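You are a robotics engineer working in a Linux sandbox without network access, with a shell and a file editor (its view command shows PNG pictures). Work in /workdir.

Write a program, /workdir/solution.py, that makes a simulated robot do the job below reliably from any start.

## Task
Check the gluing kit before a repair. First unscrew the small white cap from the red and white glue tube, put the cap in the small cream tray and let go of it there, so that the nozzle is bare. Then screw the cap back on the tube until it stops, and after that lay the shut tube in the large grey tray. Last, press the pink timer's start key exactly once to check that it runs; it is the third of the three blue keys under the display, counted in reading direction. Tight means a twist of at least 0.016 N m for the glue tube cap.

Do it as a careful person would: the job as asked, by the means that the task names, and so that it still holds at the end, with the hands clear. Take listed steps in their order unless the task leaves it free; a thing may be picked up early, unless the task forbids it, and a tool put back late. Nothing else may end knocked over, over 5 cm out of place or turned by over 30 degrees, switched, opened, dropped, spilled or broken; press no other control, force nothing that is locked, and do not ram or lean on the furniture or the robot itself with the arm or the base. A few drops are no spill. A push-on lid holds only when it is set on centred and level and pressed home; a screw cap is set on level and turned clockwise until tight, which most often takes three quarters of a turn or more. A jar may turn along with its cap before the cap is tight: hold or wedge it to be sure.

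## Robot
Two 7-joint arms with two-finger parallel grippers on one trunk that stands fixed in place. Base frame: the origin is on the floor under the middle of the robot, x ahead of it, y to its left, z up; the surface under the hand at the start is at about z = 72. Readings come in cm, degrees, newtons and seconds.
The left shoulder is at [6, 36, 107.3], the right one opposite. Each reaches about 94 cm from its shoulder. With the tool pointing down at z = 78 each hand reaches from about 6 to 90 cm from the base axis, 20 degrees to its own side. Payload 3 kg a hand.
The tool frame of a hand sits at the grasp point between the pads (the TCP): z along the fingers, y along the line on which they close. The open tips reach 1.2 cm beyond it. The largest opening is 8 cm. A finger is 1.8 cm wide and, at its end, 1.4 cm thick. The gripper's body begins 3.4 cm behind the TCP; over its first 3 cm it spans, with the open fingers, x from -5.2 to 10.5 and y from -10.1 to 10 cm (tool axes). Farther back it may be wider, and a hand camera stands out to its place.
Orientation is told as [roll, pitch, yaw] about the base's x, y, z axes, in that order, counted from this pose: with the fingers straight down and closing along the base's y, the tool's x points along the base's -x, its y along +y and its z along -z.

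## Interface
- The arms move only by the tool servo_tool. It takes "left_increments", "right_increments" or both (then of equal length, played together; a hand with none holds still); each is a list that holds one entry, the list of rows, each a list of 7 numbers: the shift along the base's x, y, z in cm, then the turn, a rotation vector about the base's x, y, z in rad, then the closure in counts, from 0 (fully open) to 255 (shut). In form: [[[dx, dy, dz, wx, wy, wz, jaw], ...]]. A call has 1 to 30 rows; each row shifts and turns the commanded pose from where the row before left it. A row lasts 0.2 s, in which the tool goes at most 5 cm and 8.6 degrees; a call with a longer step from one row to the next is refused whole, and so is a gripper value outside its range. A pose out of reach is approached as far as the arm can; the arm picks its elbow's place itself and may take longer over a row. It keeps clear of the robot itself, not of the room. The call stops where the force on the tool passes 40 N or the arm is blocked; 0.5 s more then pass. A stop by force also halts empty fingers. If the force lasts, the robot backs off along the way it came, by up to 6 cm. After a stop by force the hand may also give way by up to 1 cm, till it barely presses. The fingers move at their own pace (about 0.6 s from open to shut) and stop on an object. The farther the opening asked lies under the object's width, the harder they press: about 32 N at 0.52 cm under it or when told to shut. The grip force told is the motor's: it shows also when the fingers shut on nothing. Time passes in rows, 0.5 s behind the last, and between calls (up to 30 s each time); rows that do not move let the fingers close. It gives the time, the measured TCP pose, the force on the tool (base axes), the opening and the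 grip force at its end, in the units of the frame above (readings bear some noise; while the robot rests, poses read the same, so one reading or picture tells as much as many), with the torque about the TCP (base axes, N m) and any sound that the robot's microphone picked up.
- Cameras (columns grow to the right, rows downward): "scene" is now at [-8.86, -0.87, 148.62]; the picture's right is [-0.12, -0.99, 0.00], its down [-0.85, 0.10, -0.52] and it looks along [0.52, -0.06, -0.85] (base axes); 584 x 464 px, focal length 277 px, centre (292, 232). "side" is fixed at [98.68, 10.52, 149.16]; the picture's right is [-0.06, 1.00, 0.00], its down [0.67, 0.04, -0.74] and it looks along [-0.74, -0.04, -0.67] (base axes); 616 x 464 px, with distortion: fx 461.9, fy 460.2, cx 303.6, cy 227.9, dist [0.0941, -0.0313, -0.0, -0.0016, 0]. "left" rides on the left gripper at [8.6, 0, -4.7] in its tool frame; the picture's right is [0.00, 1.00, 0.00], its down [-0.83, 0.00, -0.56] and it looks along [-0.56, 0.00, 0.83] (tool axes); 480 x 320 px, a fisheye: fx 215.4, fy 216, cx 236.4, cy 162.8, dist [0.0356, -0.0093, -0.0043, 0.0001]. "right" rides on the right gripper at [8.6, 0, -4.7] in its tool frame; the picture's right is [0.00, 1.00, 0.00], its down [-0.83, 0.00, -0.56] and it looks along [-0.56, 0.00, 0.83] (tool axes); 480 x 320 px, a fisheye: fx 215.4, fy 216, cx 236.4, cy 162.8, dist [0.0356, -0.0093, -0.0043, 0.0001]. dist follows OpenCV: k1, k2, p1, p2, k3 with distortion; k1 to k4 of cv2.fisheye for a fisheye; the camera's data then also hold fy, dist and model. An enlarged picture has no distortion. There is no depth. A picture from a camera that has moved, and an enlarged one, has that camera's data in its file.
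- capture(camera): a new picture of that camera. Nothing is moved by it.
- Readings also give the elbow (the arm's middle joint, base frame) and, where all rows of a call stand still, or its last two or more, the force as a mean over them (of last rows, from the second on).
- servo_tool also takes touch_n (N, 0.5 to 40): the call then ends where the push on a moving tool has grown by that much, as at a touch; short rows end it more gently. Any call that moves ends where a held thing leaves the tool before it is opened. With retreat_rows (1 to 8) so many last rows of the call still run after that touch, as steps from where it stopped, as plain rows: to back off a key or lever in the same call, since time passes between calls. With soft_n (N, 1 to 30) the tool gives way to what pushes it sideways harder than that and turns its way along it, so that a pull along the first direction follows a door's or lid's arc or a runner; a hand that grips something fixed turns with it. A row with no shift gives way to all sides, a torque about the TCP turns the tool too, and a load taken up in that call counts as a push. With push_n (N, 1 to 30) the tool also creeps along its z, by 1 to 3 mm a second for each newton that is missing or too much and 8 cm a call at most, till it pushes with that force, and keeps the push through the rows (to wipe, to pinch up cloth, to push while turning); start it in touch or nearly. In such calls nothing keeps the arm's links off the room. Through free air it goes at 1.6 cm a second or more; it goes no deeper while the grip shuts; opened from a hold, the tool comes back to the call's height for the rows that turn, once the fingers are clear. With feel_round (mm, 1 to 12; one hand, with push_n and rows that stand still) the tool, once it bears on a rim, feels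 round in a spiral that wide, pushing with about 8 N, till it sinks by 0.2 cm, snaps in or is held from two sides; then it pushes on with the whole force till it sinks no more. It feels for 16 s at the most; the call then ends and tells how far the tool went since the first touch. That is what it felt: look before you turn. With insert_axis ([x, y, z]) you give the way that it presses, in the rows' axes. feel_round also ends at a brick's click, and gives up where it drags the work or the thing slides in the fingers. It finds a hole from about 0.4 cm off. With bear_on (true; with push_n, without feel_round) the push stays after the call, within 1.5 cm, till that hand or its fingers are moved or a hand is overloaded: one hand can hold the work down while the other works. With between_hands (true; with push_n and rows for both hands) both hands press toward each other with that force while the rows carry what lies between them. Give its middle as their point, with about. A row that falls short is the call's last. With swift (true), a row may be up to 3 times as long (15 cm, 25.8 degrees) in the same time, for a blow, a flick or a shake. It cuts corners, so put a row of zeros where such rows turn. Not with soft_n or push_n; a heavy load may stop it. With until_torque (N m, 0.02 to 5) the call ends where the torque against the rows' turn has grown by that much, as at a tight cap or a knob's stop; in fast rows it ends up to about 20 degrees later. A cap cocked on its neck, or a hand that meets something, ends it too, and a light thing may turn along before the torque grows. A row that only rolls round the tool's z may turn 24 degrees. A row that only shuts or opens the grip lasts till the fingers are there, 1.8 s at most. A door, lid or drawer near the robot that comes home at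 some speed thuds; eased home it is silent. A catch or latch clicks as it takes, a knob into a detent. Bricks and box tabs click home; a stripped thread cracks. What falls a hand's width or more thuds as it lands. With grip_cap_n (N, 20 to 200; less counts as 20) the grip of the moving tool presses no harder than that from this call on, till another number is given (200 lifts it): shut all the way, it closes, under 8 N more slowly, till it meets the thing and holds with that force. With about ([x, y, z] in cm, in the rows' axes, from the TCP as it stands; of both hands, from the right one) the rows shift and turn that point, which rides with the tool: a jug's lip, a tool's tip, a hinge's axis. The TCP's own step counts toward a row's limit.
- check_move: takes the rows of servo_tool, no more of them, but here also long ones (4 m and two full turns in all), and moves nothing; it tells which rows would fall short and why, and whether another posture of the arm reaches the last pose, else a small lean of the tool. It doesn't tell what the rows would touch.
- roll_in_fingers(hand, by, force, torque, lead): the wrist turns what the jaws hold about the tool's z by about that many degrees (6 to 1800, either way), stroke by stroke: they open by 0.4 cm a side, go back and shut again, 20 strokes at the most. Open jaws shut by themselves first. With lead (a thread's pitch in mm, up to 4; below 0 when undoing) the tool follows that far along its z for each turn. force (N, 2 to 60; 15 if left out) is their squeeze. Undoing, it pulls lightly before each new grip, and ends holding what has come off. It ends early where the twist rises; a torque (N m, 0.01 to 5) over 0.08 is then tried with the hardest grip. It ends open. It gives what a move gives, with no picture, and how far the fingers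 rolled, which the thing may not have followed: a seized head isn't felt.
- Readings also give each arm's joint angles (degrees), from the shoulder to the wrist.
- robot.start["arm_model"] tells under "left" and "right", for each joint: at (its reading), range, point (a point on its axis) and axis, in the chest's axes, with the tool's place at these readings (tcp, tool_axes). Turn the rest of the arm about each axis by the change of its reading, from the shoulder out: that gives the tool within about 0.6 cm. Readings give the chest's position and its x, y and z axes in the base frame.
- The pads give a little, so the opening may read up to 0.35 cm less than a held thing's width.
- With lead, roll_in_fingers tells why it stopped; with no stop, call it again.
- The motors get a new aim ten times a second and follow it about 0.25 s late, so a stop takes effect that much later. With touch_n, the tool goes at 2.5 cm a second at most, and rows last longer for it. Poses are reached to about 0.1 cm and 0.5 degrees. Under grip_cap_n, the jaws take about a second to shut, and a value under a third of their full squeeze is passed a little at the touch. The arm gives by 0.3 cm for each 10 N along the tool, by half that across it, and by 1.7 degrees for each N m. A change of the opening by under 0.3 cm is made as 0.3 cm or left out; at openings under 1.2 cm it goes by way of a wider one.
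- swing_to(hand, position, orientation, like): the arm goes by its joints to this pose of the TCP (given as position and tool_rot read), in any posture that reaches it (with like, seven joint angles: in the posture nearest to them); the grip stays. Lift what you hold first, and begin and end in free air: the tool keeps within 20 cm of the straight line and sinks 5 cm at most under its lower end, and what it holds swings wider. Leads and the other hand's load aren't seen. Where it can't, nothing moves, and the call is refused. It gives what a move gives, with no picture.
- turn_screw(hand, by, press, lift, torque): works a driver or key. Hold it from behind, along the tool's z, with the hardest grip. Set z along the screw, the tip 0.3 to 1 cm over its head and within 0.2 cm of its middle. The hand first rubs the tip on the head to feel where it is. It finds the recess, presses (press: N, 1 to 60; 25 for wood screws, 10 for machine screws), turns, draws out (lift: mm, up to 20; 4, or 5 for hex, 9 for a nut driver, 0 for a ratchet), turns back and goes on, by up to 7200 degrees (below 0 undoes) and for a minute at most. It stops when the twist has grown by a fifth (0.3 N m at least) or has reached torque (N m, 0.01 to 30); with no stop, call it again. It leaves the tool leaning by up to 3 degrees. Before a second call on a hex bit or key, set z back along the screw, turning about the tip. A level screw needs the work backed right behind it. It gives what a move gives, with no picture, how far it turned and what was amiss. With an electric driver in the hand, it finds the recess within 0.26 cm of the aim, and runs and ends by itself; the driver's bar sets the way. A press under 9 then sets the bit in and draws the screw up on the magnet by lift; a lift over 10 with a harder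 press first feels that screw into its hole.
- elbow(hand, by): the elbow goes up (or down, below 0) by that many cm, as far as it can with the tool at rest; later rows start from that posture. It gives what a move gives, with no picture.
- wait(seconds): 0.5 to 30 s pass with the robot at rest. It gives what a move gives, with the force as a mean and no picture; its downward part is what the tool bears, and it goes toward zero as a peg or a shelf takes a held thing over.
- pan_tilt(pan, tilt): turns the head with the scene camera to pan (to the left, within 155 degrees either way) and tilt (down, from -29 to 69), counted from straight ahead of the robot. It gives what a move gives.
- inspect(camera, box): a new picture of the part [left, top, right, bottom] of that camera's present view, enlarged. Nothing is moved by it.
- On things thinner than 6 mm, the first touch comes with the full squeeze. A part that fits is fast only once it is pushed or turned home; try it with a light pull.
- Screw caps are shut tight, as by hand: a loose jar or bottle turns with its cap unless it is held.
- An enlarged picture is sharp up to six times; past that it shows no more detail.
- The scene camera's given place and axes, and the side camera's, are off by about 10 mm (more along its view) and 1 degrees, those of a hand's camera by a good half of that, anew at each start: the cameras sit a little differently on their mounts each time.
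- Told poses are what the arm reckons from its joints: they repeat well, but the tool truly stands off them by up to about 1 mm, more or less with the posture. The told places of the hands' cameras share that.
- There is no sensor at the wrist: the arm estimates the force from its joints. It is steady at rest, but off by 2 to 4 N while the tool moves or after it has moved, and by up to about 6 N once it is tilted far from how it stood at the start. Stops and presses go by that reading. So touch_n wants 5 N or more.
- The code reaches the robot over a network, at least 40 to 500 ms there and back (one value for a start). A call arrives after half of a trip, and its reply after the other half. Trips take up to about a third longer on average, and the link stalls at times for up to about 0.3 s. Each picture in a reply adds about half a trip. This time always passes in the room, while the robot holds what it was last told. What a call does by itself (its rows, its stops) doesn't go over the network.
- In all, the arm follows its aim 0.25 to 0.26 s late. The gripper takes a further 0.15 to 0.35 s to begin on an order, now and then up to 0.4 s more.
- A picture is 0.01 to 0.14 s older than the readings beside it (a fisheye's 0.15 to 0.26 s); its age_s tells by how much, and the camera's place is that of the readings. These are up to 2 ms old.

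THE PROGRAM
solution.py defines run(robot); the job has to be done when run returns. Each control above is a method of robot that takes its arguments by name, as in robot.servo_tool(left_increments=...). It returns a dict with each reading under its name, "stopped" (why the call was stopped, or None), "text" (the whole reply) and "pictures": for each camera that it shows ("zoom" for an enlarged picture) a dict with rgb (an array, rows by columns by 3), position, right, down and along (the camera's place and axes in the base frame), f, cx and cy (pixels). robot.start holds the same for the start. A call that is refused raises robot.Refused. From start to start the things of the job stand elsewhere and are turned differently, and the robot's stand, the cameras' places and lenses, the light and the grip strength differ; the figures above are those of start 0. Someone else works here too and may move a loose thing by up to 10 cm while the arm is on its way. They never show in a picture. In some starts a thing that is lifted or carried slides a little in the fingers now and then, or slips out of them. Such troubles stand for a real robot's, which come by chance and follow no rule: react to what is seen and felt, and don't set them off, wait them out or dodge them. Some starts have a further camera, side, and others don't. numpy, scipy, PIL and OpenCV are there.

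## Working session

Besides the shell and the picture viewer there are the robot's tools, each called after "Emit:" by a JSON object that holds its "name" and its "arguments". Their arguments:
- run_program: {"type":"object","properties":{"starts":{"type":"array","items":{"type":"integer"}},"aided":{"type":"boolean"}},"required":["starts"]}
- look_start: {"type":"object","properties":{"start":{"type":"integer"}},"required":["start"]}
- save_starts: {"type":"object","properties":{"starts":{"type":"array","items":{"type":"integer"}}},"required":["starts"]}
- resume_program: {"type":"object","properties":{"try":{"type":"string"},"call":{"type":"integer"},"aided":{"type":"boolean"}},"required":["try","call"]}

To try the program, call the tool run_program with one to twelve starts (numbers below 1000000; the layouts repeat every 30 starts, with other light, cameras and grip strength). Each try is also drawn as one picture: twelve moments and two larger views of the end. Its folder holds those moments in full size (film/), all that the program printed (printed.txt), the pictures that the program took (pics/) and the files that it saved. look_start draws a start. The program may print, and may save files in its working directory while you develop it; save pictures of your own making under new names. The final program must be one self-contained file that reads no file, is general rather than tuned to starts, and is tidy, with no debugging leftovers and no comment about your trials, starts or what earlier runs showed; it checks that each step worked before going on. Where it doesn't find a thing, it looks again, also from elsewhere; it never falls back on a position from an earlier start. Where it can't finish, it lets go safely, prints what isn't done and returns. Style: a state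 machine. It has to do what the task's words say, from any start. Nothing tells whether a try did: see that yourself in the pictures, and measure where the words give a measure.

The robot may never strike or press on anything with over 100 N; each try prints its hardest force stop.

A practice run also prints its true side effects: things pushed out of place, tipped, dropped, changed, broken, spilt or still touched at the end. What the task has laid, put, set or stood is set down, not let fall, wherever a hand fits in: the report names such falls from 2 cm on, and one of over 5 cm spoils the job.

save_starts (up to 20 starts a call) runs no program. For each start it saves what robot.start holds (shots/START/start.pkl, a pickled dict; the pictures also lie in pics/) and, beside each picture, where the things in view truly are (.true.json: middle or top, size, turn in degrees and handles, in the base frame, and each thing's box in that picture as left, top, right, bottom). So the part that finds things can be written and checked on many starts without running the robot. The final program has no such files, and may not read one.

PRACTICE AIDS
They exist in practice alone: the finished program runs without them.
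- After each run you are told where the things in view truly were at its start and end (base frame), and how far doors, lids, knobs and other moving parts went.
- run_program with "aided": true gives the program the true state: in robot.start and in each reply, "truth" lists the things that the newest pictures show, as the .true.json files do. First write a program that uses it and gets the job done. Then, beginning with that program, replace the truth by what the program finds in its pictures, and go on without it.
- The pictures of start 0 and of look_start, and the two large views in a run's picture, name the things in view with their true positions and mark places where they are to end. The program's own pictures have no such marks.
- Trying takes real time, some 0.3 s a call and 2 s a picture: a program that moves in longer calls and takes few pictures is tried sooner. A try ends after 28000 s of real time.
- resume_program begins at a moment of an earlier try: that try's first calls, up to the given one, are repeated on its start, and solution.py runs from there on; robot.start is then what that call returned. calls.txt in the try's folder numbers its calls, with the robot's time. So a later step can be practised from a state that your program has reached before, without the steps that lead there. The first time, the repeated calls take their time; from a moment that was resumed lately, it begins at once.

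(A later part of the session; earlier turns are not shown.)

Emit:
{"name": "run_program", "arguments": {"starts": [296,303,309,311,314,316]}}

```text
start 296: the program ran to its end; ended at 224 s after 133 calls; force stops 0; side effects: none; picture: runs/049_start296/film.png
truly, at the start (base frame, cm): glue tube middle [58.0, 9.9, 72.8], turned -90.0 degrees; glue tube cap middle [51.8, 9.8, 73.3], turned -90.0 degrees; screw tray top [71.1, -8.8, 72.2], turned -57.0 degrees; scrap tray top [61.8, -31.5, 72.4], turned -82.0 degrees; scrap tray middle [61.8, -31.5, 74.6], turned -82.0 degrees; pink kitchen timer middle [73.0, 32.0, 74.3], turned -90.0 degrees; screw tray middle [71.1, -8.8, 72.9], turned -57.0 degrees; blue mains tester middle [81.5, -42.6, 72.7], turned -87.0 degrees; test lamp cord middle [88.2, 36.9, 74.7]
truly, at the end (base frame, cm): glue tube middle [61.9, -32.7, 73.2], turned -171.0 degrees; glue tube cap middle [60.9, -26.7, 73.7], turned 9.0 degrees; screw tray top [71.1, -8.8, 72.2], turned -57.0 degrees; scrap tray top [61.8, -31.5, 72.4], turned -82.0 degrees; timer start key middle [70.4, 30.0, 74.3], slid to -0.0 (shut 0.0, open 0.2); timer minute key middle [70.4, 34.0, 74.3], slid to -0.0 (shut 0.0, open 0.2); timer second key middle [70.4, 32.0, 74.3], slid to -0.0 (shut 0.0, open 0.2); pink kitchen timer middle [73.0, 32.0, 74.3], turned -90.0 degrees; test lamp cord middle [88.2, 36.9, 74.7]; scrap tray middle [61.8, -31.5, 74.6], turned -82.0 degrees; test lamp plug middle [93.4, 28.0, 76.5], turned -86.0 degrees; test lamp holder middle [92.0, 55.0, 75.1], turned -90.0 degrees; soldering iron plug middle [93.8, 23.0, 76.5], turned -86.0 degrees; power strip middle [94.1, 19.2, 73.6], turned -86.0 degrees
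truly, parts that move: timer start key slides from 0 (shut) to 2 (open) mm: -0 at the start, -0 to 1.5 on the way, -0 at the end; timer minute key slides from 0 (shut) to 2 (open) mm: -0 at the start, -0 to -0 on the way, -0 at the end; timer second key slides from 0 (shut) to 2 (open) mm: -0 at the start, -0 to -0 on the way, -0 at the end; power strip switch turns from 0 (shut) to 24 (open) degrees: -0 at the start, -0 to -0 on the way, -0 at the end; blue notebook cover turns from 0 (shut) to 180 (open) degrees: -0 at the start, -0 to -0 on the way, -0 at the end; yellow notebook cover turns from 0 (shut) to 180 (open) degrees: -0 at the start, -0 to -0 on the way, -0 at the end
0 s: SURVEY
9 s: FETCH_TUBE
26 s: UNSCREW
  the cap is off and the nozzle is bare
74 s: STOW_CAP
  the cap rests in the cream tray
96 s: FETCH_CAP
104 s: SEAT_CAP
124 s: TIGHTEN
  the cap is at its stop after 521 degrees
188 s: LAY_TUBE
207 s: PRESS_START
  the start key clicked
The job is done.

start 303: the program ran to its end; ended at 250 s after 132 calls; force stops 0; side effects: none; picture: runs/049_start303/film.png
truly, at the start (base frame, cm): glue tube middle [48.0, 9.9, 72.8], turned -90.0 degrees; glue tube cap middle [41.8, 9.8, 73.3], turned -90.0 degrees; screw tray top [67.5, 3.9, 72.6], turned -83.0 degrees; scrap tray top [50.2, -19.2, 72.3], turned 101.0 degrees; timer start key middle [60.4, 30.0, 74.3], slid to -0.0 (shut 0.0, open 0.2); timer second key middle [60.4, 32.0, 74.3], slid to -0.0 (shut 0.0, open 0.2); timer minute key middle [60.4, 34.0, 74.3], slid to -0.0 (shut 0.0, open 0.2); pink kitchen timer middle [63.0, 32.0, 74.3], turned -90.0 degrees; scrap tray middle [50.2, -19.2, 74.6], turned 101.0 degrees; screw tray middle [67.4, 3.9, 73.2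], turned -83.0 degrees; test lamp cord middle [78.2, 36.9, 74.7]; test lamp plug middle [83.4, 28.0, 76.5], turned -86.0 degrees; soldering iron plug middle [83.8, 23.0, 76.5], turned -86.0 degrees; power strip middle [84.1, 19.2, 73.6], turned -86.0 degrees
truly, at the end (base frame, cm): glue tube middle [50.3, -19.7, 73.2], turned -168.0 degrees; glue tube cap middle [48.9, -13.7, 73.7], turned 4.0 degrees; screw tray top [67.5, 3.9, 72.6], turned -83.0 degrees; scrap tray top [50.2, -19.2, 72.3], turned 101.0 degrees; timer start key middle [60.5, 30.0, 74.3], slid to -0.0 (shut 0.0, open 0.2); timer minute key middle [60.5, 34.0, 74.3], slid to -0.0 (shut 0.0, open 0.2); timer second key middle [60.5, 32.0, 74.3], slid to -0.0 (shut 0.0, open 0.2); pink kitchen timer middle [63.0, 32.0, 74.3], turned -90.0 degrees; test lamp cord middle [78.2, 36.9, 74.7]; scrap tray middle [50.2, -19.2, 74.6], turned 101.0 degrees; test lamp plug middle [83.4, 28.0, 76.5], turned -86.0 degrees; soldering iron plug middle [83.8, 23.0, 76.5], turned -86.0 degrees; test lamp holder middle [82.0, 55.0, 75.1], turned -90.0 degrees; power strip middle [84.1, 19.2, 73.6], turned -86.0 degrees; blue mains tester middle [71.5, -42.6, 72.7], turned -87.0 degrees
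truly, parts that move: timer start key slides from 0 (shut) to 2 (open) mm: -0 at the start, -0 to 1.5 on the way, -0 at the end; timer second key slides from 0 (shut) to 2 (open) mm: -0 at the start, -0 to -0 on the way, -0 at the end; timer minute key slides from 0 (shut) to 2 (open) mm: -0 at the start, -0 to -0 on the way, -0 at the end; power strip switch turns from 0 (shut) to 24 (open) degrees: -0 at the start, -0 to -0 on the way, -0 at the end; blue notebook cover turns from 0 (shut) to 180 (open) degrees: -0 at the start, -0 to -0 on the way, -0 at the end
0 s: SURVEY
10 s: FETCH_TUBE
28 s: UNSCREW
  the cap is off and the nozzle is bare
81 s: STOW_CAP
  the cap rests in the cream tray
103 s: FETCH_CAP
113 s: SEAT_CAP
141 s: TIGHTEN
  the cap is at its stop after 531 degrees
208 s: LAY_TUBE
229 s: PRESS_START
  the start key clicked
The job is done.

start 309: the program ran to its end; ended at 247 s after 150 calls; force stops 0; side effects: none; picture: runs/049_start309/film.png
truly, at the start (base frame, cm): glue tube middle [48.0, 9.9, 72.8], turned -90.0 degrees; glue tube cap middle [41.8, 9.8, 73.3], turned -90.0 degrees; screw tray top [52.2, -8.9, 72.2], turned 67.0 degrees; scrap tray top [53.6, -32.6, 72.4], turned -54.0 degrees; timer start key middle [60.4, 30.0, 74.3], slid to -0.0 (shut 0.0, open 0.2); timer second key middle [60.4, 32.0, 74.3], slid to -0.0 (shut 0.0, open 0.2); pink kitchen timer middle [63.0, 32.0, 74.3], turned -90.0 degrees; timer minute key middle [60.4, 34.0, 74.3], slid to -0.0 (shut 0.0, open 0.2); scrap tray middle [53.6, -32.6, 74.7], turned -54.0 degrees; screw tray middle [52.2, -8.9, 72.9], turned 67.0 degrees; blue mains tester middle [71.5, -42.6, 72.7], turned -87.0 degrees; soldering iron plug middle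 [83.8, 23.0, 76.5], turned -86.0 degrees; blue notebook cover middle [80.5, -26.4, 72.5], turned to -0.0 degrees (shut 0.0, open 180.0); test lamp plug middle [83.4, 28.0, 76.5], turned -86.0 degrees; blue notebook middle [80.6, -26.5, 72.2], turned -72.0 degrees; test lamp cord middle [78.2, 36.9, 74.7]
truly, at the end (base frame, cm): glue tube middle [54.1, -33.3, 73.3], turned -146.0 degrees; glue tube cap middle [50.7, -28.2, 73.7], turned 35.0 degrees; screw tray top [52.2, -8.9, 72.2], turned 67.0 degrees; scrap tray top [53.6, -32.6, 72.4], turned -54.0 degrees; timer start key middle [60.5, 30.0, 74.3], slid to -0.0 (shut 0.0, open 0.2); timer minute key middle [60.5, 34.0, 74.3], slid to -0.0 (shut 0.0, open 0.2); timer second key middle [60.5, 32.0, 74.3], slid to -0.0 (shut 0.0, open 0.2); pink kitchen timer middle [63.0, 32.0, 74.3], turned -90.0 degrees; test lamp cord middle [78.2, 36.9, 74.7]; scrap tray middle [53.6, -32.6, 74.7], turned -54.0 degrees; test lamp plug middle [83.4, 28.0, 76.5], turned -86.0 degrees; soldering iron plug middle [83.8, 23.0, 76.5], turned -86.0 degrees; test lamp holder middle [82.0, 55.0, 75.1], turned -90.0 degrees; screw tray middle [52.2, -8.9, 72.9], turned 67.0 degrees; power strip middle [84.1, 19.2, 73.6], turned -86.0 degrees; blue mains tester middle [71.5, -42.6, 72.7], turned -87.0 degrees
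truly, parts that move: timer start key slides from 0 (shut) to 2 (open) mm: -0 at the start, -0 to 1.5 on the way, -0 at the end; timer second key slides from 0 (shut) to 2 (open) mm: -0 at the start, -0 to -0 on the way, -0 at the end; timer minute key slides from 0 (shut) to 2 (open) mm: -0 at the start, -0 to -0 on the way, -0 at the end; blue notebook cover turns from 0 (shut) to 180 (open) degrees: -0 at the start, -0 to -0 on the way, -0 at the end; power strip switch turns from 0 (shut) to 24 (open) degrees: -0 at the start, -0 to -0 on the way, -0 at the end; yellow notebook cover turns from 0 (shut) to 180 (open) degrees: -0 at the start, -0 to -0 on the way, -0 at the end
0 s: SURVEY
10 s: FETCH_TUBE
26 s: UNSCREW
  the cap is off and the nozzle is bare
74 s: STOW_CAP
  the cap rests in the cream tray
97 s: FETCH_CAP
104 s: SEAT_CAP
  the bare nozzle and the cap's mouth are not to be seen
118 s: SEAT_CAP
147 s: TIGHTEN
  the cap is at its stop after 531 degrees
210 s: LAY_TUBE
230 s: PRESS_START
  the start key clicked
The job is done.

start 311: the program ran to its end; ended at 280 s after 148 calls; force stops 0; side effects: none; picture: runs/049_start311/film.png
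truly, at the start (base frame, cm): glue tube middle [48.0, 4.9, 72.8], turned -90.0 degrees; glue tube cap middle [41.8, 4.8, 73.3], turned -90.0 degrees; screw tray top [65.0, 1.5, 72.2], turned 154.0 degrees; scrap tray top [53.0, -41.9, 72.4], turned 168.0 degrees; timer start key middle [60.4, 25.0, 74.3], slid to -0.0 (shut 0.0, open 0.2); timer second key middle [60.4, 27.0, 74.3], slid to -0.0 (shut 0.0, open 0.2); pink kitchen timer middle [63.0, 27.0, 74.3], turned -90.0 degrees; timer minute key middle [60.4, 29.0, 74.3], slid to -0.0 (shut 0.0, open 0.2); test lamp cord middle [78.2, 31.9, 74.7]; test lamp plug middle [83.4, 23.0, 76.5], turned -86.0 degrees; soldering iron plug middle [83.8, 18.0, 76.5], turned -86.0 degrees; scrap tray middle [53.0, -41.9, 74.7], turned 168.0 degrees; power strip middle [84.1, 14.2, 73.6], turned -86.0 degrees; screw tray middle [65.0, 1.5, 72.9], turned 154.0 degrees; power strip switch middle [84.6, 6.8, 75.4], turned to -0.0 degrees (shut 0.0, open 24.0); blue notebook cover middle [80.5, -31.4, 72.5], turned to -0.0 degrees (shut 0.0, open 180.0)
truly, at the end (base frame, cm): glue tube middle [52.6, -42.3, 73.3], turned 79.0 degrees; glue tube cap middle [58.6, -43.5, 73.9], turned -86.0 degrees; screw tray top [65.0, 1.5, 72.2], turned 154.0 degrees; scrap tray top [53.0, -41.9, 72.4], turned 168.0 degrees; timer start key middle [60.4, 25.0, 74.3], slid to -0.0 (shut 0.0, open 0.2); timer minute key middle [60.4, 29.0, 74.3], slid to -0.0 (shut 0.0, open 0.2); timer second key middle [60.4, 27.0, 74.3], slid to -0.0 (shut 0.0, open 0.2); pink kitchen timer middle [63.0, 27.0, 74.3], turned -90.0 degrees; test lamp cord middle [78.2, 31.9, 74.7]; scrap tray middle [53.0, -41.9, 74.7], turned 168.0 degrees; test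 lamp holder middle [82.0, 50.0, 75.1], turned -90.0 degrees; test lamp plug middle [83.4, 23.0, 76.5], turned -86.0 degrees; soldering iron plug middle [83.8, 18.0, 76.5], turned -86.0 degrees; blue mains tester middle [71.5, -47.6, 72.7], turned -87.0 degrees; power strip middle [84.1, 14.2, 73.6], turned -86.0 degrees
truly, parts that move: timer start key slides from 0 (shut) to 2 (open) mm: -0 at the start, -0 to 1.5 on the way, -0 at the end; timer second key slides from 0 (shut) to 2 (open) mm: -0 at the start, -0 to -0 on the way, -0 at the end; timer minute key slides from 0 (shut) to 2 (open) mm: -0 at the start, -0 to -0 on the way, -0 at the end; power strip switch turns from 0 (shut) to 24 (open) degrees: -0 at the start, -0 to -0 on the way, -0 at the end; blue notebook cover turns from 0 (shut) to 180 (open) degrees: -0 at the start, -0 to -0 on the way, -0 at the end; yellow notebook cover turns from 0 (shut) to 180 (open) degrees: -0 at the start, -0 to -0 on the way, -0 at the end
0 s: SURVEY
10 s: FETCH_TUBE
29 s: UNSCREW
  the cap is off and the nozzle is bare
81 s: STOW_CAP
  the left hand lost what it held
90 s: FETCH_CAP
112 s: STOW_CAP
  the cap rests in the cream tray
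133 s: FETCH_CAP
142 s: SEAT_CAP
170 s: TIGHTEN
  the cap is at its stop after 531 degrees
235 s: LAY_TUBE
260 s: PRESS_START
  the start key clicked
The job is done.

start 314: the program ran to its end; ended at 216 s after 133 calls; force stops 0; side effects: none; picture: runs/049_start314/film.png
truly, at the start (base frame, cm): glue tube middle [53.0, 9.9, 72.8], turned -90.0 degrees; glue tube cap middle [46.8, 9.8, 73.3], turned -90.0 degrees; screw tray top [63.1, -7.3, 72.2], turned -26.0 degrees; scrap tray top [63.1, -32.3, 72.5], turned -88.0 degrees; pink kitchen timer middle [68.0, 32.0, 74.3], turned -90.0 degrees; screw tray middle [63.1, -7.3, 72.9], turned -26.0 degrees; scrap tray middle [63.0, -32.3, 74.8], turned -88.0 degrees; test lamp cord middle [83.2, 36.9, 74.7]; test lamp plug middle [88.4, 28.0, 76.5], turned -86.0 degrees
truly, at the end (base frame, cm): glue tube middle [62.1, -33.5, 73.3], turned -179.0 degrees; glue tube cap middle [61.9, -27.3, 73.8], turned 2.0 degrees; screw tray top [63.1, -7.3, 72.2], turned -26.0 degrees; scrap tray top [63.1, -32.3, 72.5], turned -88.0 degrees; timer start key middle [65.4, 30.0, 74.3], slid to -0.0 (shut 0.0, open 0.2); timer minute key middle [65.4, 34.0, 74.3], slid to -0.0 (shut 0.0, open 0.2); timer second key middle [65.4, 32.0, 74.3], slid to -0.0 (shut 0.0, open 0.2); pink kitchen timer middle [68.0, 32.0, 74.3], turned -90.0 degrees; test lamp cord middle [83.2, 36.9, 74.7]; scrap tray middle [63.0, -32.3, 74.8], turned -88.0 degrees; test lamp plug middle [88.4, 28.0, 76.5], turned -86.0 degrees; soldering iron plug middle [88.8, 23.0, 76.5], turned -86.0 degrees; test lamp holder middle [87.0, 55.0, 75.1], turned -90.0 degrees; power strip middle [89.1, 19.2, 73.6], turned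 -86.0 degrees
truly, parts that move: timer start key slides from 0 (shut) to 2 (open) mm: -0 at the start, -0 to 1.5 on the way, -0 at the end; timer minute key slides from 0 (shut) to 2 (open) mm: -0 at the start, -0 to -0 on the way, -0 at the end; timer second key slides from 0 (shut) to 2 (open) mm: -0 at the start, -0 to -0 on the way, -0 at the end; power strip switch turns from 0 (shut) to 24 (open) degrees: -0 at the start, -0 to -0 on the way, -0 at the end; blue notebook cover turns from 0 (shut) to 180 (open) degrees: -0 at the start, -0 to -0 on the way, -0 at the end; yellow notebook cover turns from 0 (shut) to 180 (open) degrees: -0 at the start, -0 to -0 on the way, -0 at the end
0 s: SURVEY
7 s: FETCH_TUBE
22 s: UNSCREW
  the cap is off and the nozzle is bare
68 s: STOW_CAP
  the cap rests in the cream tray
89 s: FETCH_CAP
96 s: SEAT_CAP
121 s: TIGHTEN
  the cap is at its stop after 531 degrees
182 s: LAY_TUBE
200 s: PRESS_START
  the start key clicked
The job is done.

start 316: the program ran to its end; ended at 332 s after 189 calls; force stops 0; side effects: none; picture: runs/049_start316/film.png
truly, at the start (base frame, cm): glue tube middle [43.0, 9.9, 72.8], turned -90.0 degrees; glue tube cap middle [36.8, 9.8, 73.3], turned -90.0 degrees; screw tray top [51.3, -0.1, 72.2], turned -165.0 degrees; scrap tray top [46.3, -20.9, 72.2], turned 89.0 degrees; timer start key middle [55.4, 30.0, 74.3], slid to -0.0 (shut 0.0, open 0.2); timer second key middle [55.4, 32.0, 74.3], slid to -0.0 (shut 0.0, open 0.2); timer minute key middle [55.4, 34.0, 74.3], slid to -0.0 (shut 0.0, open 0.2); pink kitchen timer middle [58.0, 32.0, 74.3], turned -90.0 degrees; scrap tray middle [46.3, -20.9, 74.5], turned 89.0 degrees; screw tray middle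 [51.3, -0.1, 72.9], turned -165.0 degrees; blue notebook cover middle [75.5, -26.4, 72.5], turned to -0.0 degrees (shut 0.0, open 180.0); test lamp cord middle [73.2, 36.9, 74.7]; blue notebook middle [75.6, -26.5, 72.2], turned -72.0 degrees; test lamp plug middle [78.4, 28.0, 76.5], turned -86.0 degrees; soldering iron plug middle [78.8, 23.0, 76.5], turned -86.0 degrees; blue mains tester middle [66.5, -42.6, 72.7], turned -87.0 degrees
truly, at the end (base frame, cm): glue tube middle [46.5, -21.4, 73.1], turned 178.0 degrees; glue tube cap middle [46.8, -15.3, 73.6], turned -1.0 degrees; screw tray top [51.3, -0.1, 72.2], turned -165.0 degrees; scrap tray top [46.3, -20.9, 72.2], turned 89.0 degrees; timer start key middle [55.5, 30.0, 74.3], slid to -0.0 (shut 0.0, open 0.2); timer minute key middle [55.5, 34.0, 74.3], slid to -0.0 (shut 0.0, open 0.2); timer second key middle [55.5, 32.0, 74.3], slid to -0.0 (shut 0.0, open 0.2); pink kitchen timer middle [58.0, 32.0, 74.3], turned -90.0 degrees; test lamp cord middle [73.2, 36.9, 74.7]; scrap tray middle [46.3, -20.9, 74.5], turned 89.0 degrees; test lamp plug middle [78.4, 28.0, 76.5], turned -86.0 degrees; soldering iron plug middle [78.8, 23.0, 76.5], turned -86.0 degrees; test lamp holder middle [77.0, 55.0, 75.1], turned -90.0 degrees; blue mains tester middle [66.5, -42.6, 72.7], turned -87.0 degrees; power strip middle [79.1, 19.2, 73.6], turned -86.0 degrees
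truly, parts that move: timer start key slides from 0 (shut) to 2 (open) mm: -0 at the start, -0 to 1.5 on the way, -0 at the end; timer second key slides from 0 (shut) to 2 (open) mm: -0 at the start, -0 to -0 on the way, -0 at the end; timer minute key slides from 0 (shut) to 2 (open) mm: -0 at the start, -0 to -0 on the way, -0 at the end; blue notebook cover turns from 0 (shut) to 180 (open) degrees: -0 at the start, -0 to -0 on the way, -0 at the end; power strip switch turns from 0 (shut) to 24 (open) degrees: -0 at the start, -0 to -0 on the way, -0 at the end; yellow notebook cover turns from 0 (shut) to 180 (open) degrees: -0 at the start, -0 to -0 on the way, -0 at the end
0 s: SURVEY
8 s: FETCH_TUBE
24 s: UNSCREW
  the cap is off and the nozzle is bare
73 s: STOW_CAP
  the cap rests in the cream tray
97 s: FETCH_CAP
105 s: SEAT_CAP
  the cap does not find the thread
202 s: SEAT_CAP
229 s: TIGHTEN
  the cap is at its stop after 541 degrees
294 s: LAY_TUBE
314 s: PRESS_START
  the start key clicked
The job is done.
```

View /workdir/runs/049_start311/film.png

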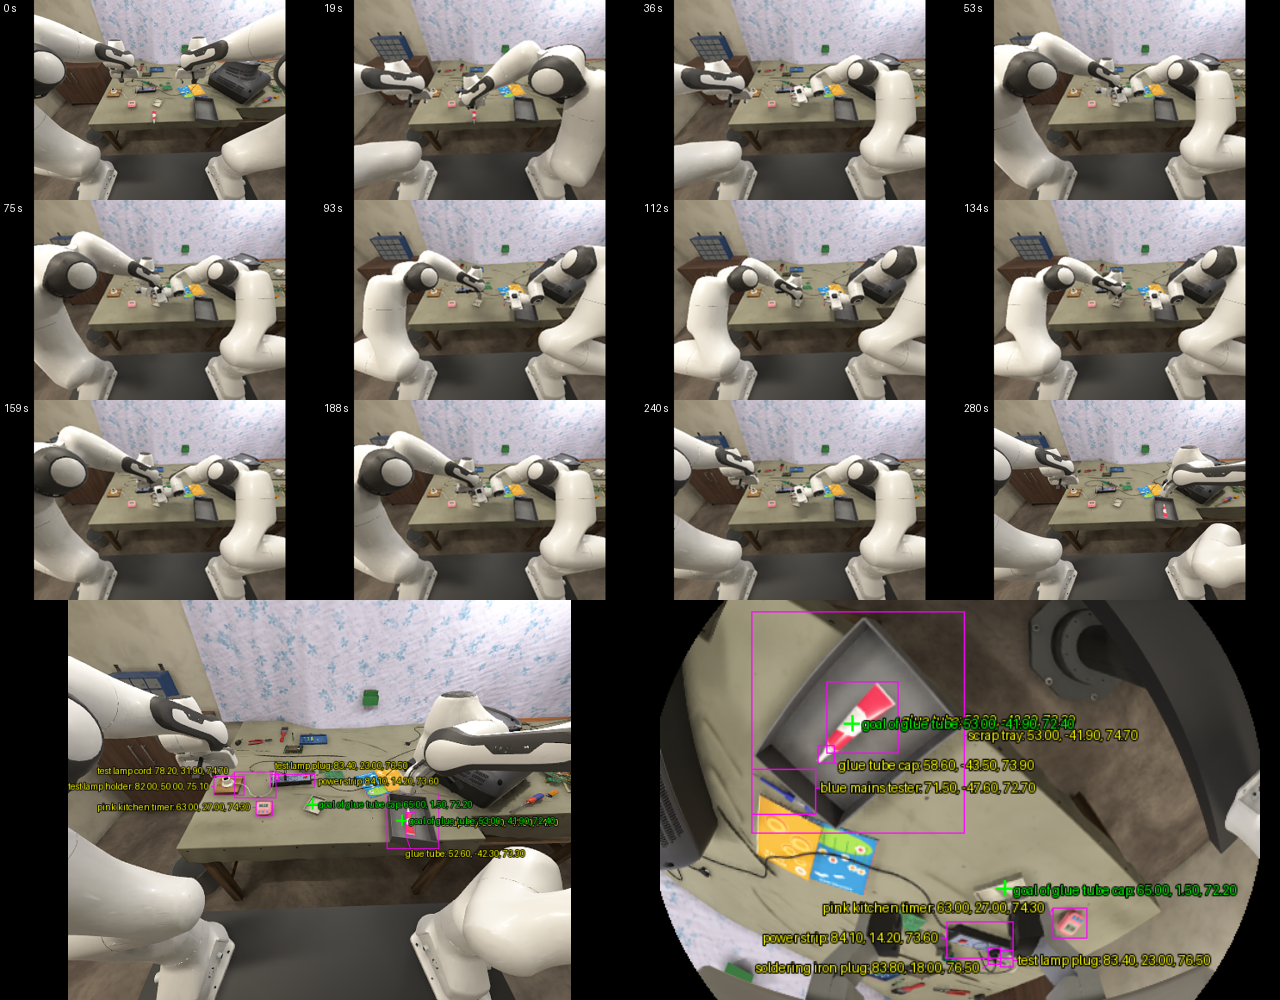

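```bash
cd /workdir; sed -n 66,140p runs/049_start316/calls.txt | cut -c1-150 | awk 'NR<=22 || NR>=50'; ls runs/049_start316/pics | grep png | tr '\n' ' '
```

```text
66 99.0 s servo_tool
67 99.2 s inspect
68 101.4 s servo_tool
69 103.6 s servo_tool
70 104.9 s servo_tool
71 106.2 s servo_tool
72 109.7 s servo_tool
73 111.8 s servo_tool
74 112.0 s inspect
75 113.6 s servo_tool
76 113.8 s inspect
77 114.1 s inspect
78 115.5 s servo_tool
79 117.2 s servo_tool
80 117.4 s inspect
81 119.2 s servo_tool
82 119.4 s inspect
83 120.7 s servo_tool
84 120.8 s inspect
85 121.1 s inspect
86 123.2 s servo_tool
87 125.1 s servo_tool
115 183.4 s servo_tool
116 185.5 s servo_tool
117 187.6 s servo_tool
118 189.7 s servo_tool
119 191.8 s servo_tool
120 193.9 s servo_tool
121 196.2 s servo_tool
122 198.5 s servo_tool
123 200.8 s servo_tool
124 202.4 s servo_tool
125 202.6 s inspect
126 204.2 s servo_tool
127 204.4 s inspect
128 204.7 s inspect
129 206.1 s servo_tool
130 207.8 s servo_tool
131 208.0 s inspect
132 209.9 s servo_tool
133 210.1 s inspect
134 211.4 s servo_tool
135 211.6 s inspect
136 211.8 s inspect
137 214.0 s servo_tool
138 215.9 s servo_tool
139 217.6 s servo_tool
140 219.7 s servo_tool
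000_left.png 000_right.png 000_scene.png 000_side.png 004_zoom.png 005_zoom.png 009_zoom.png 010_zoom.png 011_zoom.png 012_zoom.png 015_zoom.png 017_zoom.png 026_zoom.png 028_zoom.png 031_zoom.png 033_zoom.png 055_zoom.png 060_zoom.png 061_zoom.png 077_zoom.png 080_zoom.png 081_zoom.png 083_zoom.png 092_zoom.png 094_zoom.png 095_zoom.png 099_zoom.png 101_zoom.png 103_zoom.png 104_zoom.png 153_zoom.png 155_zoom.png 156_zoom.png 160_zoom.png 162_zoom.png 164_zoom.png 165_zoom.png 195_zoom.png 197_zoom.png 199_zoom.png 204_zoom.png 205_zoom.png 212_zoom.png 214_zoom.png 216_zoom.png 
```

Emit:
{"name": "run_program", "arguments": {"starts": [1320,1442,1565,1727,1828,1949]}}

```text
start 1320: the program ran to its end; ended at 234 s after 138 calls; force stops 0; side effects: none; picture: runs/050_start1320/film.png
truly, at the start (base frame, cm): glue tube middle [33.0, 14.9, 72.8], turned -90.0 degrees; glue tube cap middle [26.8, 14.8, 73.3], turned -90.0 degrees; screw tray top [41.5, 5.5, 72.2], turned -173.0 degrees; scrap tray top [35.9, -28.4, 72.2], turned 84.0 degrees; timer start key middle [45.4, 35.0, 74.3], slid to -0.0 (shut 0.0, open 0.2); timer minute key middle [45.4, 39.0, 74.3], slid to -0.0 (shut 0.0, open 0.2); timer second key middle [45.4, 37.0, 74.3], slid to -0.0 (shut 0.0, open 0.2); pink kitchen timer middle [48.0, 37.0, 74.3], turned -90.0 degrees; test lamp cord middle [63.2, 41.9, 74.7]; screw tray middle [41.5, 5.5, 72.9], turned -173.0 degrees; test lamp plug middle [68.4, 33.0, 76.5], turned -86.0 degrees; soldering iron plug middle [68.8, 28.0, 76.5], turned -86.0 degrees; test lamp holder middle [67.0, 60.0, 75.1], turned -90.0 degrees; power strip middle [69.1, 24.2, 73.6], turned -86.0 degrees; blue notebook cover middle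 [65.5, -21.4, 72.5], turned to -0.0 degrees (shut 0.0, open 180.0); blue notebook middle [65.6, -21.5, 72.2], turned -72.0 degrees
truly, at the end (base frame, cm): glue tube middle [35.9, -28.8, 73.1], turned 174.0 degrees; glue tube cap middle [36.5, -22.7, 73.6], turned -6.0 degrees; screw tray top [41.5, 5.5, 72.2], turned -173.0 degrees; scrap tray top [35.9, -28.4, 72.2], turned 84.0 degrees; timer start key middle [45.5, 35.0, 74.3], slid to -0.0 (shut 0.0, open 0.2); timer minute key middle [45.5, 39.0, 74.3], slid to -0.0 (shut 0.0, open 0.2); timer second key middle [45.5, 37.0, 74.3], slid to -0.0 (shut 0.0, open 0.2); pink kitchen timer middle [48.0, 37.0, 74.3], turned -90.0 degrees; scrap tray middle [35.9, -28.4, 74.5], turned 84.0 degrees; test lamp cord middle [63.2, 41.9, 74.7]; blue mains tester middle [56.5, -37.6, 72.7], turned -87.0 degrees; test lamp plug middle [68.4, 33.0, 76.5], turned -86.0 degrees; soldering iron plug middle [68.8, 28.0, 76.5], turned -86.0 degrees; power strip middle [69.1, 24.2, 73.6], turned -86.0 degrees; test lamp holder middle [67.0, 60.0, 75.1], turned -90.0 degrees; blue notebook cover middle [65.5, -21.4, 72.5], turned to -0.0 degrees (shut 0.0, open 180.0)
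truly, parts that move: timer start key slides from 0 (shut) to 2 (open) mm: -0 at the start, -0 to 1.5 on the way, -0 at the end; timer minute key slides from 0 (shut) to 2 (open) mm: -0 at the start, -0 to -0 on the way, -0 at the end; timer second key slides from 0 (shut) to 2 (open) mm: -0 at the start, -0 to -0 on the way, -0 at the end; blue notebook cover turns from 0 (shut) to 180 (open) degrees: -0 at the start, -0 to -0 on the way, -0 at the end; power strip switch turns from 0 (shut) to 24 (open) degrees: -0 at the start, -0 to -0 on the way, -0 at the end; yellow notebook cover turns from 0 (shut) to 180 (open) degrees: -0 at the start, -0 to -0 on the way, -0 at the end
0 s: SURVEY
7 s: FETCH_TUBE
24 s: UNSCREW
  the cap is off and the nozzle is bare
72 s: STOW_CAP
  the cap rests in the cream tray
94 s: FETCH_CAP
102 s: SEAT_CAP
134 s: TIGHTEN
  the cap is at its stop after 541 degrees
197 s: LAY_TUBE
217 s: PRESS_START
  the start key clicked
The job is done.

start 1442: the program ran to its end; ended at 254 s after 135 calls; force stops 0; side effects: none; picture: runs/050_start1442/film.png
truly, at the start (base frame, cm): glue tube middle [43.0, 14.9, 72.8], turned -90.0 degrees; glue tube cap middle [36.8, 14.8, 73.3], turned -90.0 degrees; screw tray top [62.1, 18.1, 72.4], turned 27.0 degrees; scrap tray top [50.3, -21.4, 72.5], turned 103.0 degrees; timer start key middle [55.4, 35.0, 74.3], slid to -0.0 (shut 0.0, open 0.2); scrap tray middle [50.3, -21.4, 74.7], turned 103.0 degrees; timer second key middle [55.4, 37.0, 74.3], slid to -0.0 (shut 0.0, open 0.2); timer minute key middle [55.4, 39.0, 74.3], slid to -0.0 (shut 0.0, open 0.2); pink kitchen timer middle [58.0, 37.0, 74.3], turned -90.0 degrees; screw tray middle [62.1, 18.1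, 73.1], turned 27.0 degrees; blue notebook cover middle [75.5, -21.4, 72.5], turned to -0.0 degrees (shut 0.0, open 180.0); blue notebook middle [75.6, -21.5, 72.2], turned -72.0 degrees; red-ringed circuit board middle [83.5, -0.1, 72.7], turned -84.0 degrees; power strip switch middle [79.6, 16.8, 75.4], turned to -0.0 degrees (shut 0.0, open 24.0); blue mains tester middle [66.5, -37.6, 72.7], turned -87.0 degrees; test lamp cord middle [73.2, 41.9, 74.7]
truly, at the end (base frame, cm): glue tube middle [50.4, -22.2, 73.3], turned -166.0 degrees; glue tube cap middle [48.9, -16.2, 73.8], turned 14.0 degrees; screw tray top [62.1, 18.1, 72.4], turned 27.0 degrees; scrap tray top [50.3, -21.4, 72.5], turned 103.0 degrees; timer start key middle [55.5, 35.0, 74.3], slid to -0.0 (shut 0.0, open 0.2); timer minute key middle [55.4, 39.0, 74.3], slid to -0.0 (shut 0.0, open 0.2); timer second key middle [55.4, 37.0, 74.3], slid to -0.0 (shut 0.0, open 0.2); pink kitchen timer middle [58.0, 37.0, 74.3], turned -90.0 degrees; test lamp cord middle [73.2, 41.9, 74.7]; scrap tray middle [50.3, -21.4, 74.7], turned 103.0 degrees; test lamp plug middle [78.4, 33.0, 76.5], turned -86.0 degrees; screw tray middle [62.1, 18.1, 73.1], turned 27.0 degrees; soldering iron plug middle [78.8, 28.0, 76.5], turned -86.0 degrees; blue mains tester middle [66.5, -37.6, 72.7], turned -87.0 degrees; power strip middle [79.1, 24.2, 73.6], turned -86.0 degrees; test lamp holder middle [77.0, 60.0, 75.1], turned -90.0 degrees
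truly, parts that move: timer start key slides from 0 (shut) to 2 (open) mm: -0 at the start, -0 to 1.5 on the way, -0 at the end; timer second key slides from 0 (shut) to 2 (open) mm: -0 at the start, -0 to -0 on the way, -0 at the end; timer minute key slides from 0 (shut) to 2 (open) mm: -0 at the start, -0 to -0 on the way, -0 at the end; blue notebook cover turns from 0 (shut) to 180 (open) degrees: -0 at the start, -0 to -0 on the way, -0 at the end; power strip switch turns from 0 (shut) to 24 (open) degrees: -0 at the start, -0 to -0 on the way, -0 at the end; yellow notebook cover turns from 0 (shut) to 180 (open) degrees: -0 at the start, -0 to -0 on the way, -0 at the end
0 s: SURVEY
9 s: FETCH_TUBE
29 s: UNSCREW
  the cap is off and the nozzle is bare
81 s: STOW_CAP
  the cap rests in the cream tray
104 s: FETCH_CAP
112 s: SEAT_CAP
139 s: TIGHTEN
  the cap is at its stop after 542 degrees
206 s: LAY_TUBE
235 s: PRESS_START
  the start key clicked
The job is done.

start 1565: the program ran to its end; ended at 241 s after 139 calls; force stops 0; side effects: none; picture: runs/050_start1565/film.png
truly, at the start (base frame, cm): glue tube middle [53.0, 9.9, 72.8], turned -90.0 degrees; glue tube cap middle [46.8, 9.8, 73.3], turned -90.0 degrees; screw tray top [67.7, -1.7, 72.2], turned -109.0 degrees; scrap tray top [60.8, -27.1, 72.5], turned 76.0 degrees; timer start key middle [65.4, 30.0, 74.3], slid to -0.0 (shut 0.0, open 0.2); scrap tray middle [60.7, -27.1, 74.7], turned 76.0 degrees; timer second key middle [65.4, 32.0, 74.3], slid to -0.0 (shut 0.0, open 0.2); timer minute key middle [65.4, 34.0, 74.3], slid to -0.0 (shut 0.0, open 0.2); pink kitchen timer middle [68.0, 32.0, 74.3], turned -90.0 degrees; blue mains tester middle [76.5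, -42.6, 72.7], turned -87.0 degrees; screw tray middle [67.7, -1.7, 72.9], turned -109.0 degrees; blue notebook cover middle [85.5, -26.4, 72.5], turned to -0.0 degrees (shut 0.0, open 180.0); blue notebook middle [85.6, -26.5, 72.2], turned -72.0 degrees
truly, at the end (base frame, cm): glue tube middle [60.0, -28.2, 73.3], turned 166.0 degrees; glue tube cap middle [61.4, -22.2, 73.8], turned -13.0 degrees; screw tray top [67.7, -1.7, 72.2], turned -109.0 degrees; scrap tray top [60.8, -27.1, 72.5], turned 76.0 degrees; timer start key middle [65.4, 30.0, 74.3], slid to -0.0 (shut 0.0, open 0.2); timer minute key middle [65.4, 34.0, 74.3], slid to -0.0 (shut 0.0, open 0.2); timer second key middle [65.4, 32.0, 74.3], slid to -0.0 (shut 0.0, open 0.2); pink kitchen timer middle [68.0, 32.0, 74.3], turned -90.0 degrees; test lamp cord middle [83.2, 36.9, 74.7]; scrap tray middle [60.7, -27.1, 74.7], turned 76.0 degrees; test lamp plug middle [88.4, 28.0, 76.5], turned -86.0 degrees; soldering iron plug middle [88.8, 23.0, 76.5], turned -86.0 degrees; test lamp holder middle [87.0, 55.0, 75.1], turned -90.0 degrees; power strip middle [89.1, 19.2, 73.6], turned -86.0 degrees
truly, parts that move: timer start key slides from 0 (shut) to 2 (open) mm: -0 at the start, -0 to 1.5 on the way, -0 at the end; timer second key slides from 0 (shut) to 2 (open) mm: -0 at the start, -0 to -0 on the way, -0 at the end; timer minute key slides from 0 (shut) to 2 (open) mm: -0 at the start, -0 to -0 on the way, -0 at the end; blue notebook cover turns from 0 (shut) to 180 (open) degrees: -0 at the start, -0 to -0 on the way, -0 at the end; power strip switch turns from 0 (shut) to 24 (open) degrees: -0 at the start, -0 to -0 on the way, -0 at the end; yellow notebook cover turns from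 0 (shut) to 180 (open) degrees: -0 at the start, -0 to -0 on the way, -0 at the end
0 s: SURVEY
10 s: FETCH_TUBE
28 s: UNSCREW
  the cap is off and the nozzle is bare
79 s: STOW_CAP
  the cap rests in the cream tray
103 s: FETCH_CAP
111 s: SEAT_CAP
137 s: TIGHTEN
  the cap is at its stop after 531 degrees
201 s: LAY_TUBE
222 s: PRESS_START
  the start key clicked
The job is done.

start 1727: the program ran to its end; ended at 222 s after 133 calls; force stops 0; side effects: none; picture: runs/050_start1727/film.png
truly, at the start (base frame, cm): glue tube middle [48.0, 9.9, 72.8], turned -90.0 degrees; glue tube cap middle [41.8, 9.8, 73.3], turned -90.0 degrees; screw tray top [65.7, 14.9, 72.2], turned -32.0 degrees; scrap tray top [54.0, -26.6, 72.4], turned -75.0 degrees; timer start key middle [60.4, 30.0, 74.3], slid to -0.0 (shut 0.0, open 0.2); timer second key middle [60.4, 32.0, 74.3], slid to -0.0 (shut 0.0, open 0.2); timer minute key middle [60.4, 34.0, 74.3], slid to -0.0 (shut 0.0, open 0.2); pink kitchen timer middle [63.0, 32.0, 74.3], turned -90.0 degrees; scrap tray middle [54.0, -26.6, 74.7], turned -75.0 degrees; screw tray middle [65.7, 14.9, 72.9], turned -32.0 degrees; test lamp cord middle [78.2, 36.9, 74.7]; blue notebook cover middle [80.5, -26.4, 72.5], turned to -0.0 degrees (shut 0.0, open 180.0); blue notebook middle [80.6, -26.5, 72.2], turned -72.0 degrees; test lamp plug middle [83.4, 28.0, 76.5], turned -86.0 degrees; blue mains tester middle [71.5, -42.6, 72.7], turned -87.0 degrees; soldering iron plug middle [83.8, 23.0, 76.5], turned -86.0 degrees
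truly, at the end (base frame, cm): glue tube middle [54.2, -27.4, 73.3], turned -165.0 degrees; glue tube cap middle [52.5, -21.5, 73.8], turned 14.0 degrees; screw tray top [65.7, 14.9, 72.2], turned -32.0 degrees; scrap tray top [54.0, -26.6, 72.4], turned -75.0 degrees; timer start key middle [60.5, 30.0, 74.3], slid to -0.0 (shut 0.0, open 0.2); timer minute key middle [60.5, 34.0, 74.3], slid to -0.0 (shut 0.0, open 0.2); timer second key middle [60.5, 32.0, 74.3], slid to -0.0 (shut 0.0, open 0.2); pink kitchen timer middle [63.0, 32.0, 74.3], turned -90.0 degrees; test lamp cord middle [78.2, 36.9, 74.7]; scrap tray middle [54.0, -26.6, 74.7], turned -75.0 degrees; test lamp plug middle [83.4, 28.0, 76.5], turned -86.0 degrees; screw tray middle [65.7, 14.9, 72.9], turned -32.0 degrees; soldering iron plug middle [83.8, 23.0, 76.5], turned -86.0 degrees; test lamp holder middle [82.0, 55.0, 75.1], turned -90.0 degrees; power strip middle [84.1, 19.2, 73.6], turned -86.0 degrees; blue mains tester middle [71.5, -42.6, 72.7], turned -87.0 degrees
truly, parts that move: timer start key slides from 0 (shut) to 2 (open) mm: -0 at the start, -0 to 1.5 on the way, -0 at the end; timer second key slides from 0 (shut) to 2 (open) mm: -0 at the start, -0 to -0 on the way, -0 at the end; timer minute key slides from 0 (shut) to 2 (open) mm: -0 at the start, -0 to -0 on the way, -0 at the end; blue notebook cover turns from 0 (shut) to 180 (open) degrees: -0 at the start, -0 to -0 on the way, -0 at the end; power strip switch turns from 0 (shut) to 24 (open) degrees: -0 at the start, -0 to -0 on the way, -0 at the end; yellow notebook cover turns from 0 (shut) to 180 (open) degrees: -0 at the start, -0 to -0 on the way, -0 at the end
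0 s: SURVEY
9 s: FETCH_TUBE
25 s: UNSCREW
  the cap is off and the nozzle is bare
71 s: STOW_CAP
  the cap rests in the cream tray
92 s: FETCH_CAP
99 s: SEAT_CAP
126 s: TIGHTEN
  the cap is at its stop after 532 degrees
188 s: LAY_TUBE
206 s: PRESS_START
  the start key clicked
The job is done.

start 1828: the program ran to its end; ended at 290 s after 167 calls; force stops 0; side effects: none; picture: runs/050_start1828/film.png
truly, at the start (base frame, cm): glue tube middle [53.0, 9.9, 72.8], turned -90.0 degrees; glue tube cap middle [46.8, 9.8, 73.3], turned -90.0 degrees; screw tray top [53.4, -10.5, 72.2], turned -29.0 degrees; scrap tray top [57.2, -37.2, 72.2], turned -88.0 degrees; timer start key middle [65.4, 30.0, 74.3], slid to -0.0 (shut 0.0, open 0.2); timer second key middle [65.4, 32.0, 74.3], slid to -0.0 (shut 0.0, open 0.2); timer minute key middle [65.4, 34.0, 74.3], slid to -0.0 (shut 0.0, open 0.2); pink kitchen timer middle [68.0, 32.0, 74.3], turned -90.0 degrees; screw tray middle [53.4, -10.5, 72.9], turned -29.0 degrees; scrap tray middle [57.2, -37.2, 74.5], turned -88.0 degrees; test lamp cord middle [83.2, 36.9, 74.7]; test lamp plug middle [88.4, 28.0, 76.5], turned -86.0 degrees; soldering iron plug middle [88.8, 23.0, 76.5], turned -86.0 degrees; blue mains tester middle [76.5, -42.6, 72.7], turned -87.0 degrees; power strip middle [89.1, 19.2, 73.6], turned -86.0 degrees; blue notebook cover middle [85.5, -26.4, 72.5], turned to -0.0 degrees (shut 0.0, open 180.0)
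truly, at the end (base frame, cm): glue tube middle [56.8, -37.8, 73.1], turned -178.0 degrees; glue tube cap middle [56.7, -31.7, 73.6], turned 13.0 degrees; screw tray top [53.4, -10.5, 72.2], turned -29.0 degrees; scrap tray top [57.2, -37.2, 72.2], turned -88.0 degrees; timer start key middle [65.5, 30.0, 74.3], slid to -0.0 (shut 0.0, open 0.2); timer minute key middle [65.5, 34.0, 74.3], slid to -0.0 (shut 0.0, open 0.2); timer second key middle [65.5, 32.0, 74.3], slid to -0.0 (shut 0.0, open 0.2); pink kitchen timer middle [68.0, 32.0, 74.3], turned -90.0 degrees; test lamp cord middle [83.2, 36.9, 74.7]; scrap tray middle [57.2, -37.2, 74.5], turned -88.0 degrees; test lamp plug middle [88.4, 28.0, 76.5], turned -86.0 degrees; soldering iron plug middle [88.8, 23.0, 76.5], turned -86.0 degrees; test lamp holder middle [87.0, 55.0, 75.1], turned -90.0 degrees; screw tray middle [53.4, -10.5, 72.9], turned -29.0 degrees; power strip middle [89.1, 19.2, 73.6], turned -86.0 degrees
truly, parts that move: timer start key slides from 0 (shut) to 2 (open) mm: -0 at the start, -0 to 1.5 on the way, -0 at the end; timer second key slides from 0 (shut) to 2 (open) mm: -0 at the start, -0 to -0 on the way, -0 at the end; timer minute key slides from 0 (shut) to 2 (open) mm: -0 at the start, -0 to -0 on the way, -0 at the end; blue notebook cover turns from 0 (shut) to 180 (open) degrees: -0 at the start, -0 to -0 on the way, -0 at the end; power strip switch turns from 0 (shut) to 24 (open) degrees: -0 at the start, -0 to -0 on the way, -0 at the end; yellow notebook cover turns from 0 (shut) to 180 (open) degrees: -0 at the start, -0 to -0 on the way, -0 at the end
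0 s: SURVEY
10 s: FETCH_TUBE
28 s: UNSCREW
  the cap is off and the nozzle is bare
78 s: STOW_CAP
  the cap rests in the cream tray
105 s: FETCH_CAP
113 s: SEAT_CAP
  the left hand lost what it held
122 s: FETCH_CAP
137 s: SEAT_CAP
  the left hand lost what it held
144 s: FETCH_CAP
158 s: SEAT_CAP
185 s: TIGHTEN
  the cap is at its stop after 531 degrees
250 s: LAY_TUBE
271 s: PRESS_START
  the start key clicked
The job is done.

start 1949: the program ran to its end; ended at 240 s after 132 calls; force stops 0; side effects: none; picture: runs/050_start1949/film.png
truly, at the start (base frame, cm): glue tube middle [53.0, 9.9, 72.8], turned -90.0 degrees; glue tube cap middle [46.8, 9.8, 73.3], turned -90.0 degrees; screw tray top [62.3, -2.9, 72.2], turned -87.0 degrees; scrap tray top [57.2, -30.0, 72.2], turned -90.0 degrees; timer start key middle [65.4, 30.0, 74.3], slid to -0.0 (shut 0.0, open 0.2); timer second key middle [65.4, 32.0, 74.3], slid to -0.0 (shut 0.0, open 0.2); timer minute key middle [65.4, 34.0, 74.3], slid to -0.0 (shut 0.0, open 0.2); pink kitchen timer middle [68.0, 32.0, 74.3], turned -90.0 degrees; scrap tray middle [57.2, -30.0, 74.5], turned -90.0 degrees; screw tray middle [62.3, -2.9, 72.9], turned -87.0 degrees; blue notebook cover middle [85.5, -26.4, 72.5], turned to -0.0 degrees (shut 0.0, open 180.0); blue notebook middle [85.6, -26.5, 72.2], turned -72.0 degrees; blue mains tester middle [76.5, -42.6, 72.7], turned -87.0 degrees; test lamp cord middle [83.2, 36.9, 74.7]; test lamp plug middle [88.4, 28.0, 76.5], turned -86.0 degrees; soldering iron plug middle [88.8, 23.0, 76.5], turned -86.0 degrees
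truly, at the end (base frame, cm): glue tube middle [56.7, -30.6, 73.1], turned 179.0 degrees; glue tube cap middle [56.8, -24.5, 73.6], turned 0.0 degrees; screw tray top [62.3, -2.9, 72.2], turned -87.0 degrees; scrap tray top [57.2, -30.0, 72.2], turned -90.0 degrees; timer start key middle [65.4, 30.0, 74.3], slid to -0.0 (shut 0.0, open 0.2); timer minute key middle [65.4, 34.0, 74.3], slid to -0.0 (shut 0.0, open 0.2); timer second key middle [65.4, 32.0, 74.3], slid to -0.0 (shut 0.0, open 0.2); pink kitchen timer middle [68.0, 32.0, 74.3], turned -90.0 degrees; test lamp cord middle [83.2, 36.9, 74.7]; scrap tray middle [57.2, -30.0, 74.5], turned -90.0 degrees; test lamp plug middle [88.4, 28.0, 76.5], turned -86.0 degrees; soldering iron plug middle [88.8, 23.0, 76.5], turned -86.0 degrees; test lamp holder middle [87.0, 55.0, 75.1], turned -90.0 degrees; power strip middle [89.1, 19.2, 73.6], turned -86.0 degrees
truly, parts that move: timer start key slides from 0 (shut) to 2 (open) mm: -0 at the start, -0 to 1.5 on the way, -0 at the end; timer second key slides from 0 (shut) to 2 (open) mm: -0 at the start, -0 to -0 on the way, -0 at the end; timer minute key slides from 0 (shut) to 2 (open) mm: -0 at the start, -0 to -0 on the way, -0 at the end; blue notebook cover turns from 0 (shut) to 180 (open) degrees: -0 at the start, -0 to -0 on the way, -0 at the end; power strip switch turns from 0 (shut) to 24 (open) degrees: -0 at the start, -0 to -0 on the way, -0 at the end; yellow notebook cover turns from 0 (shut) to 180 (open) degrees: -0 at the start, -0 to -0 on the way, -0 at the end
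0 s: SURVEY
11 s: FETCH_TUBE
28 s: UNSCREW
  the cap is off and the nozzle is bare
79 s: STOW_CAP
  the cap rests in the cream tray
101 s: FETCH_CAP
109 s: SEAT_CAP
134 s: TIGHTEN
  the cap is at its stop after 532 degrees
199 s: LAY_TUBE
220 s: PRESS_START
  the start key clicked
The job is done.
```

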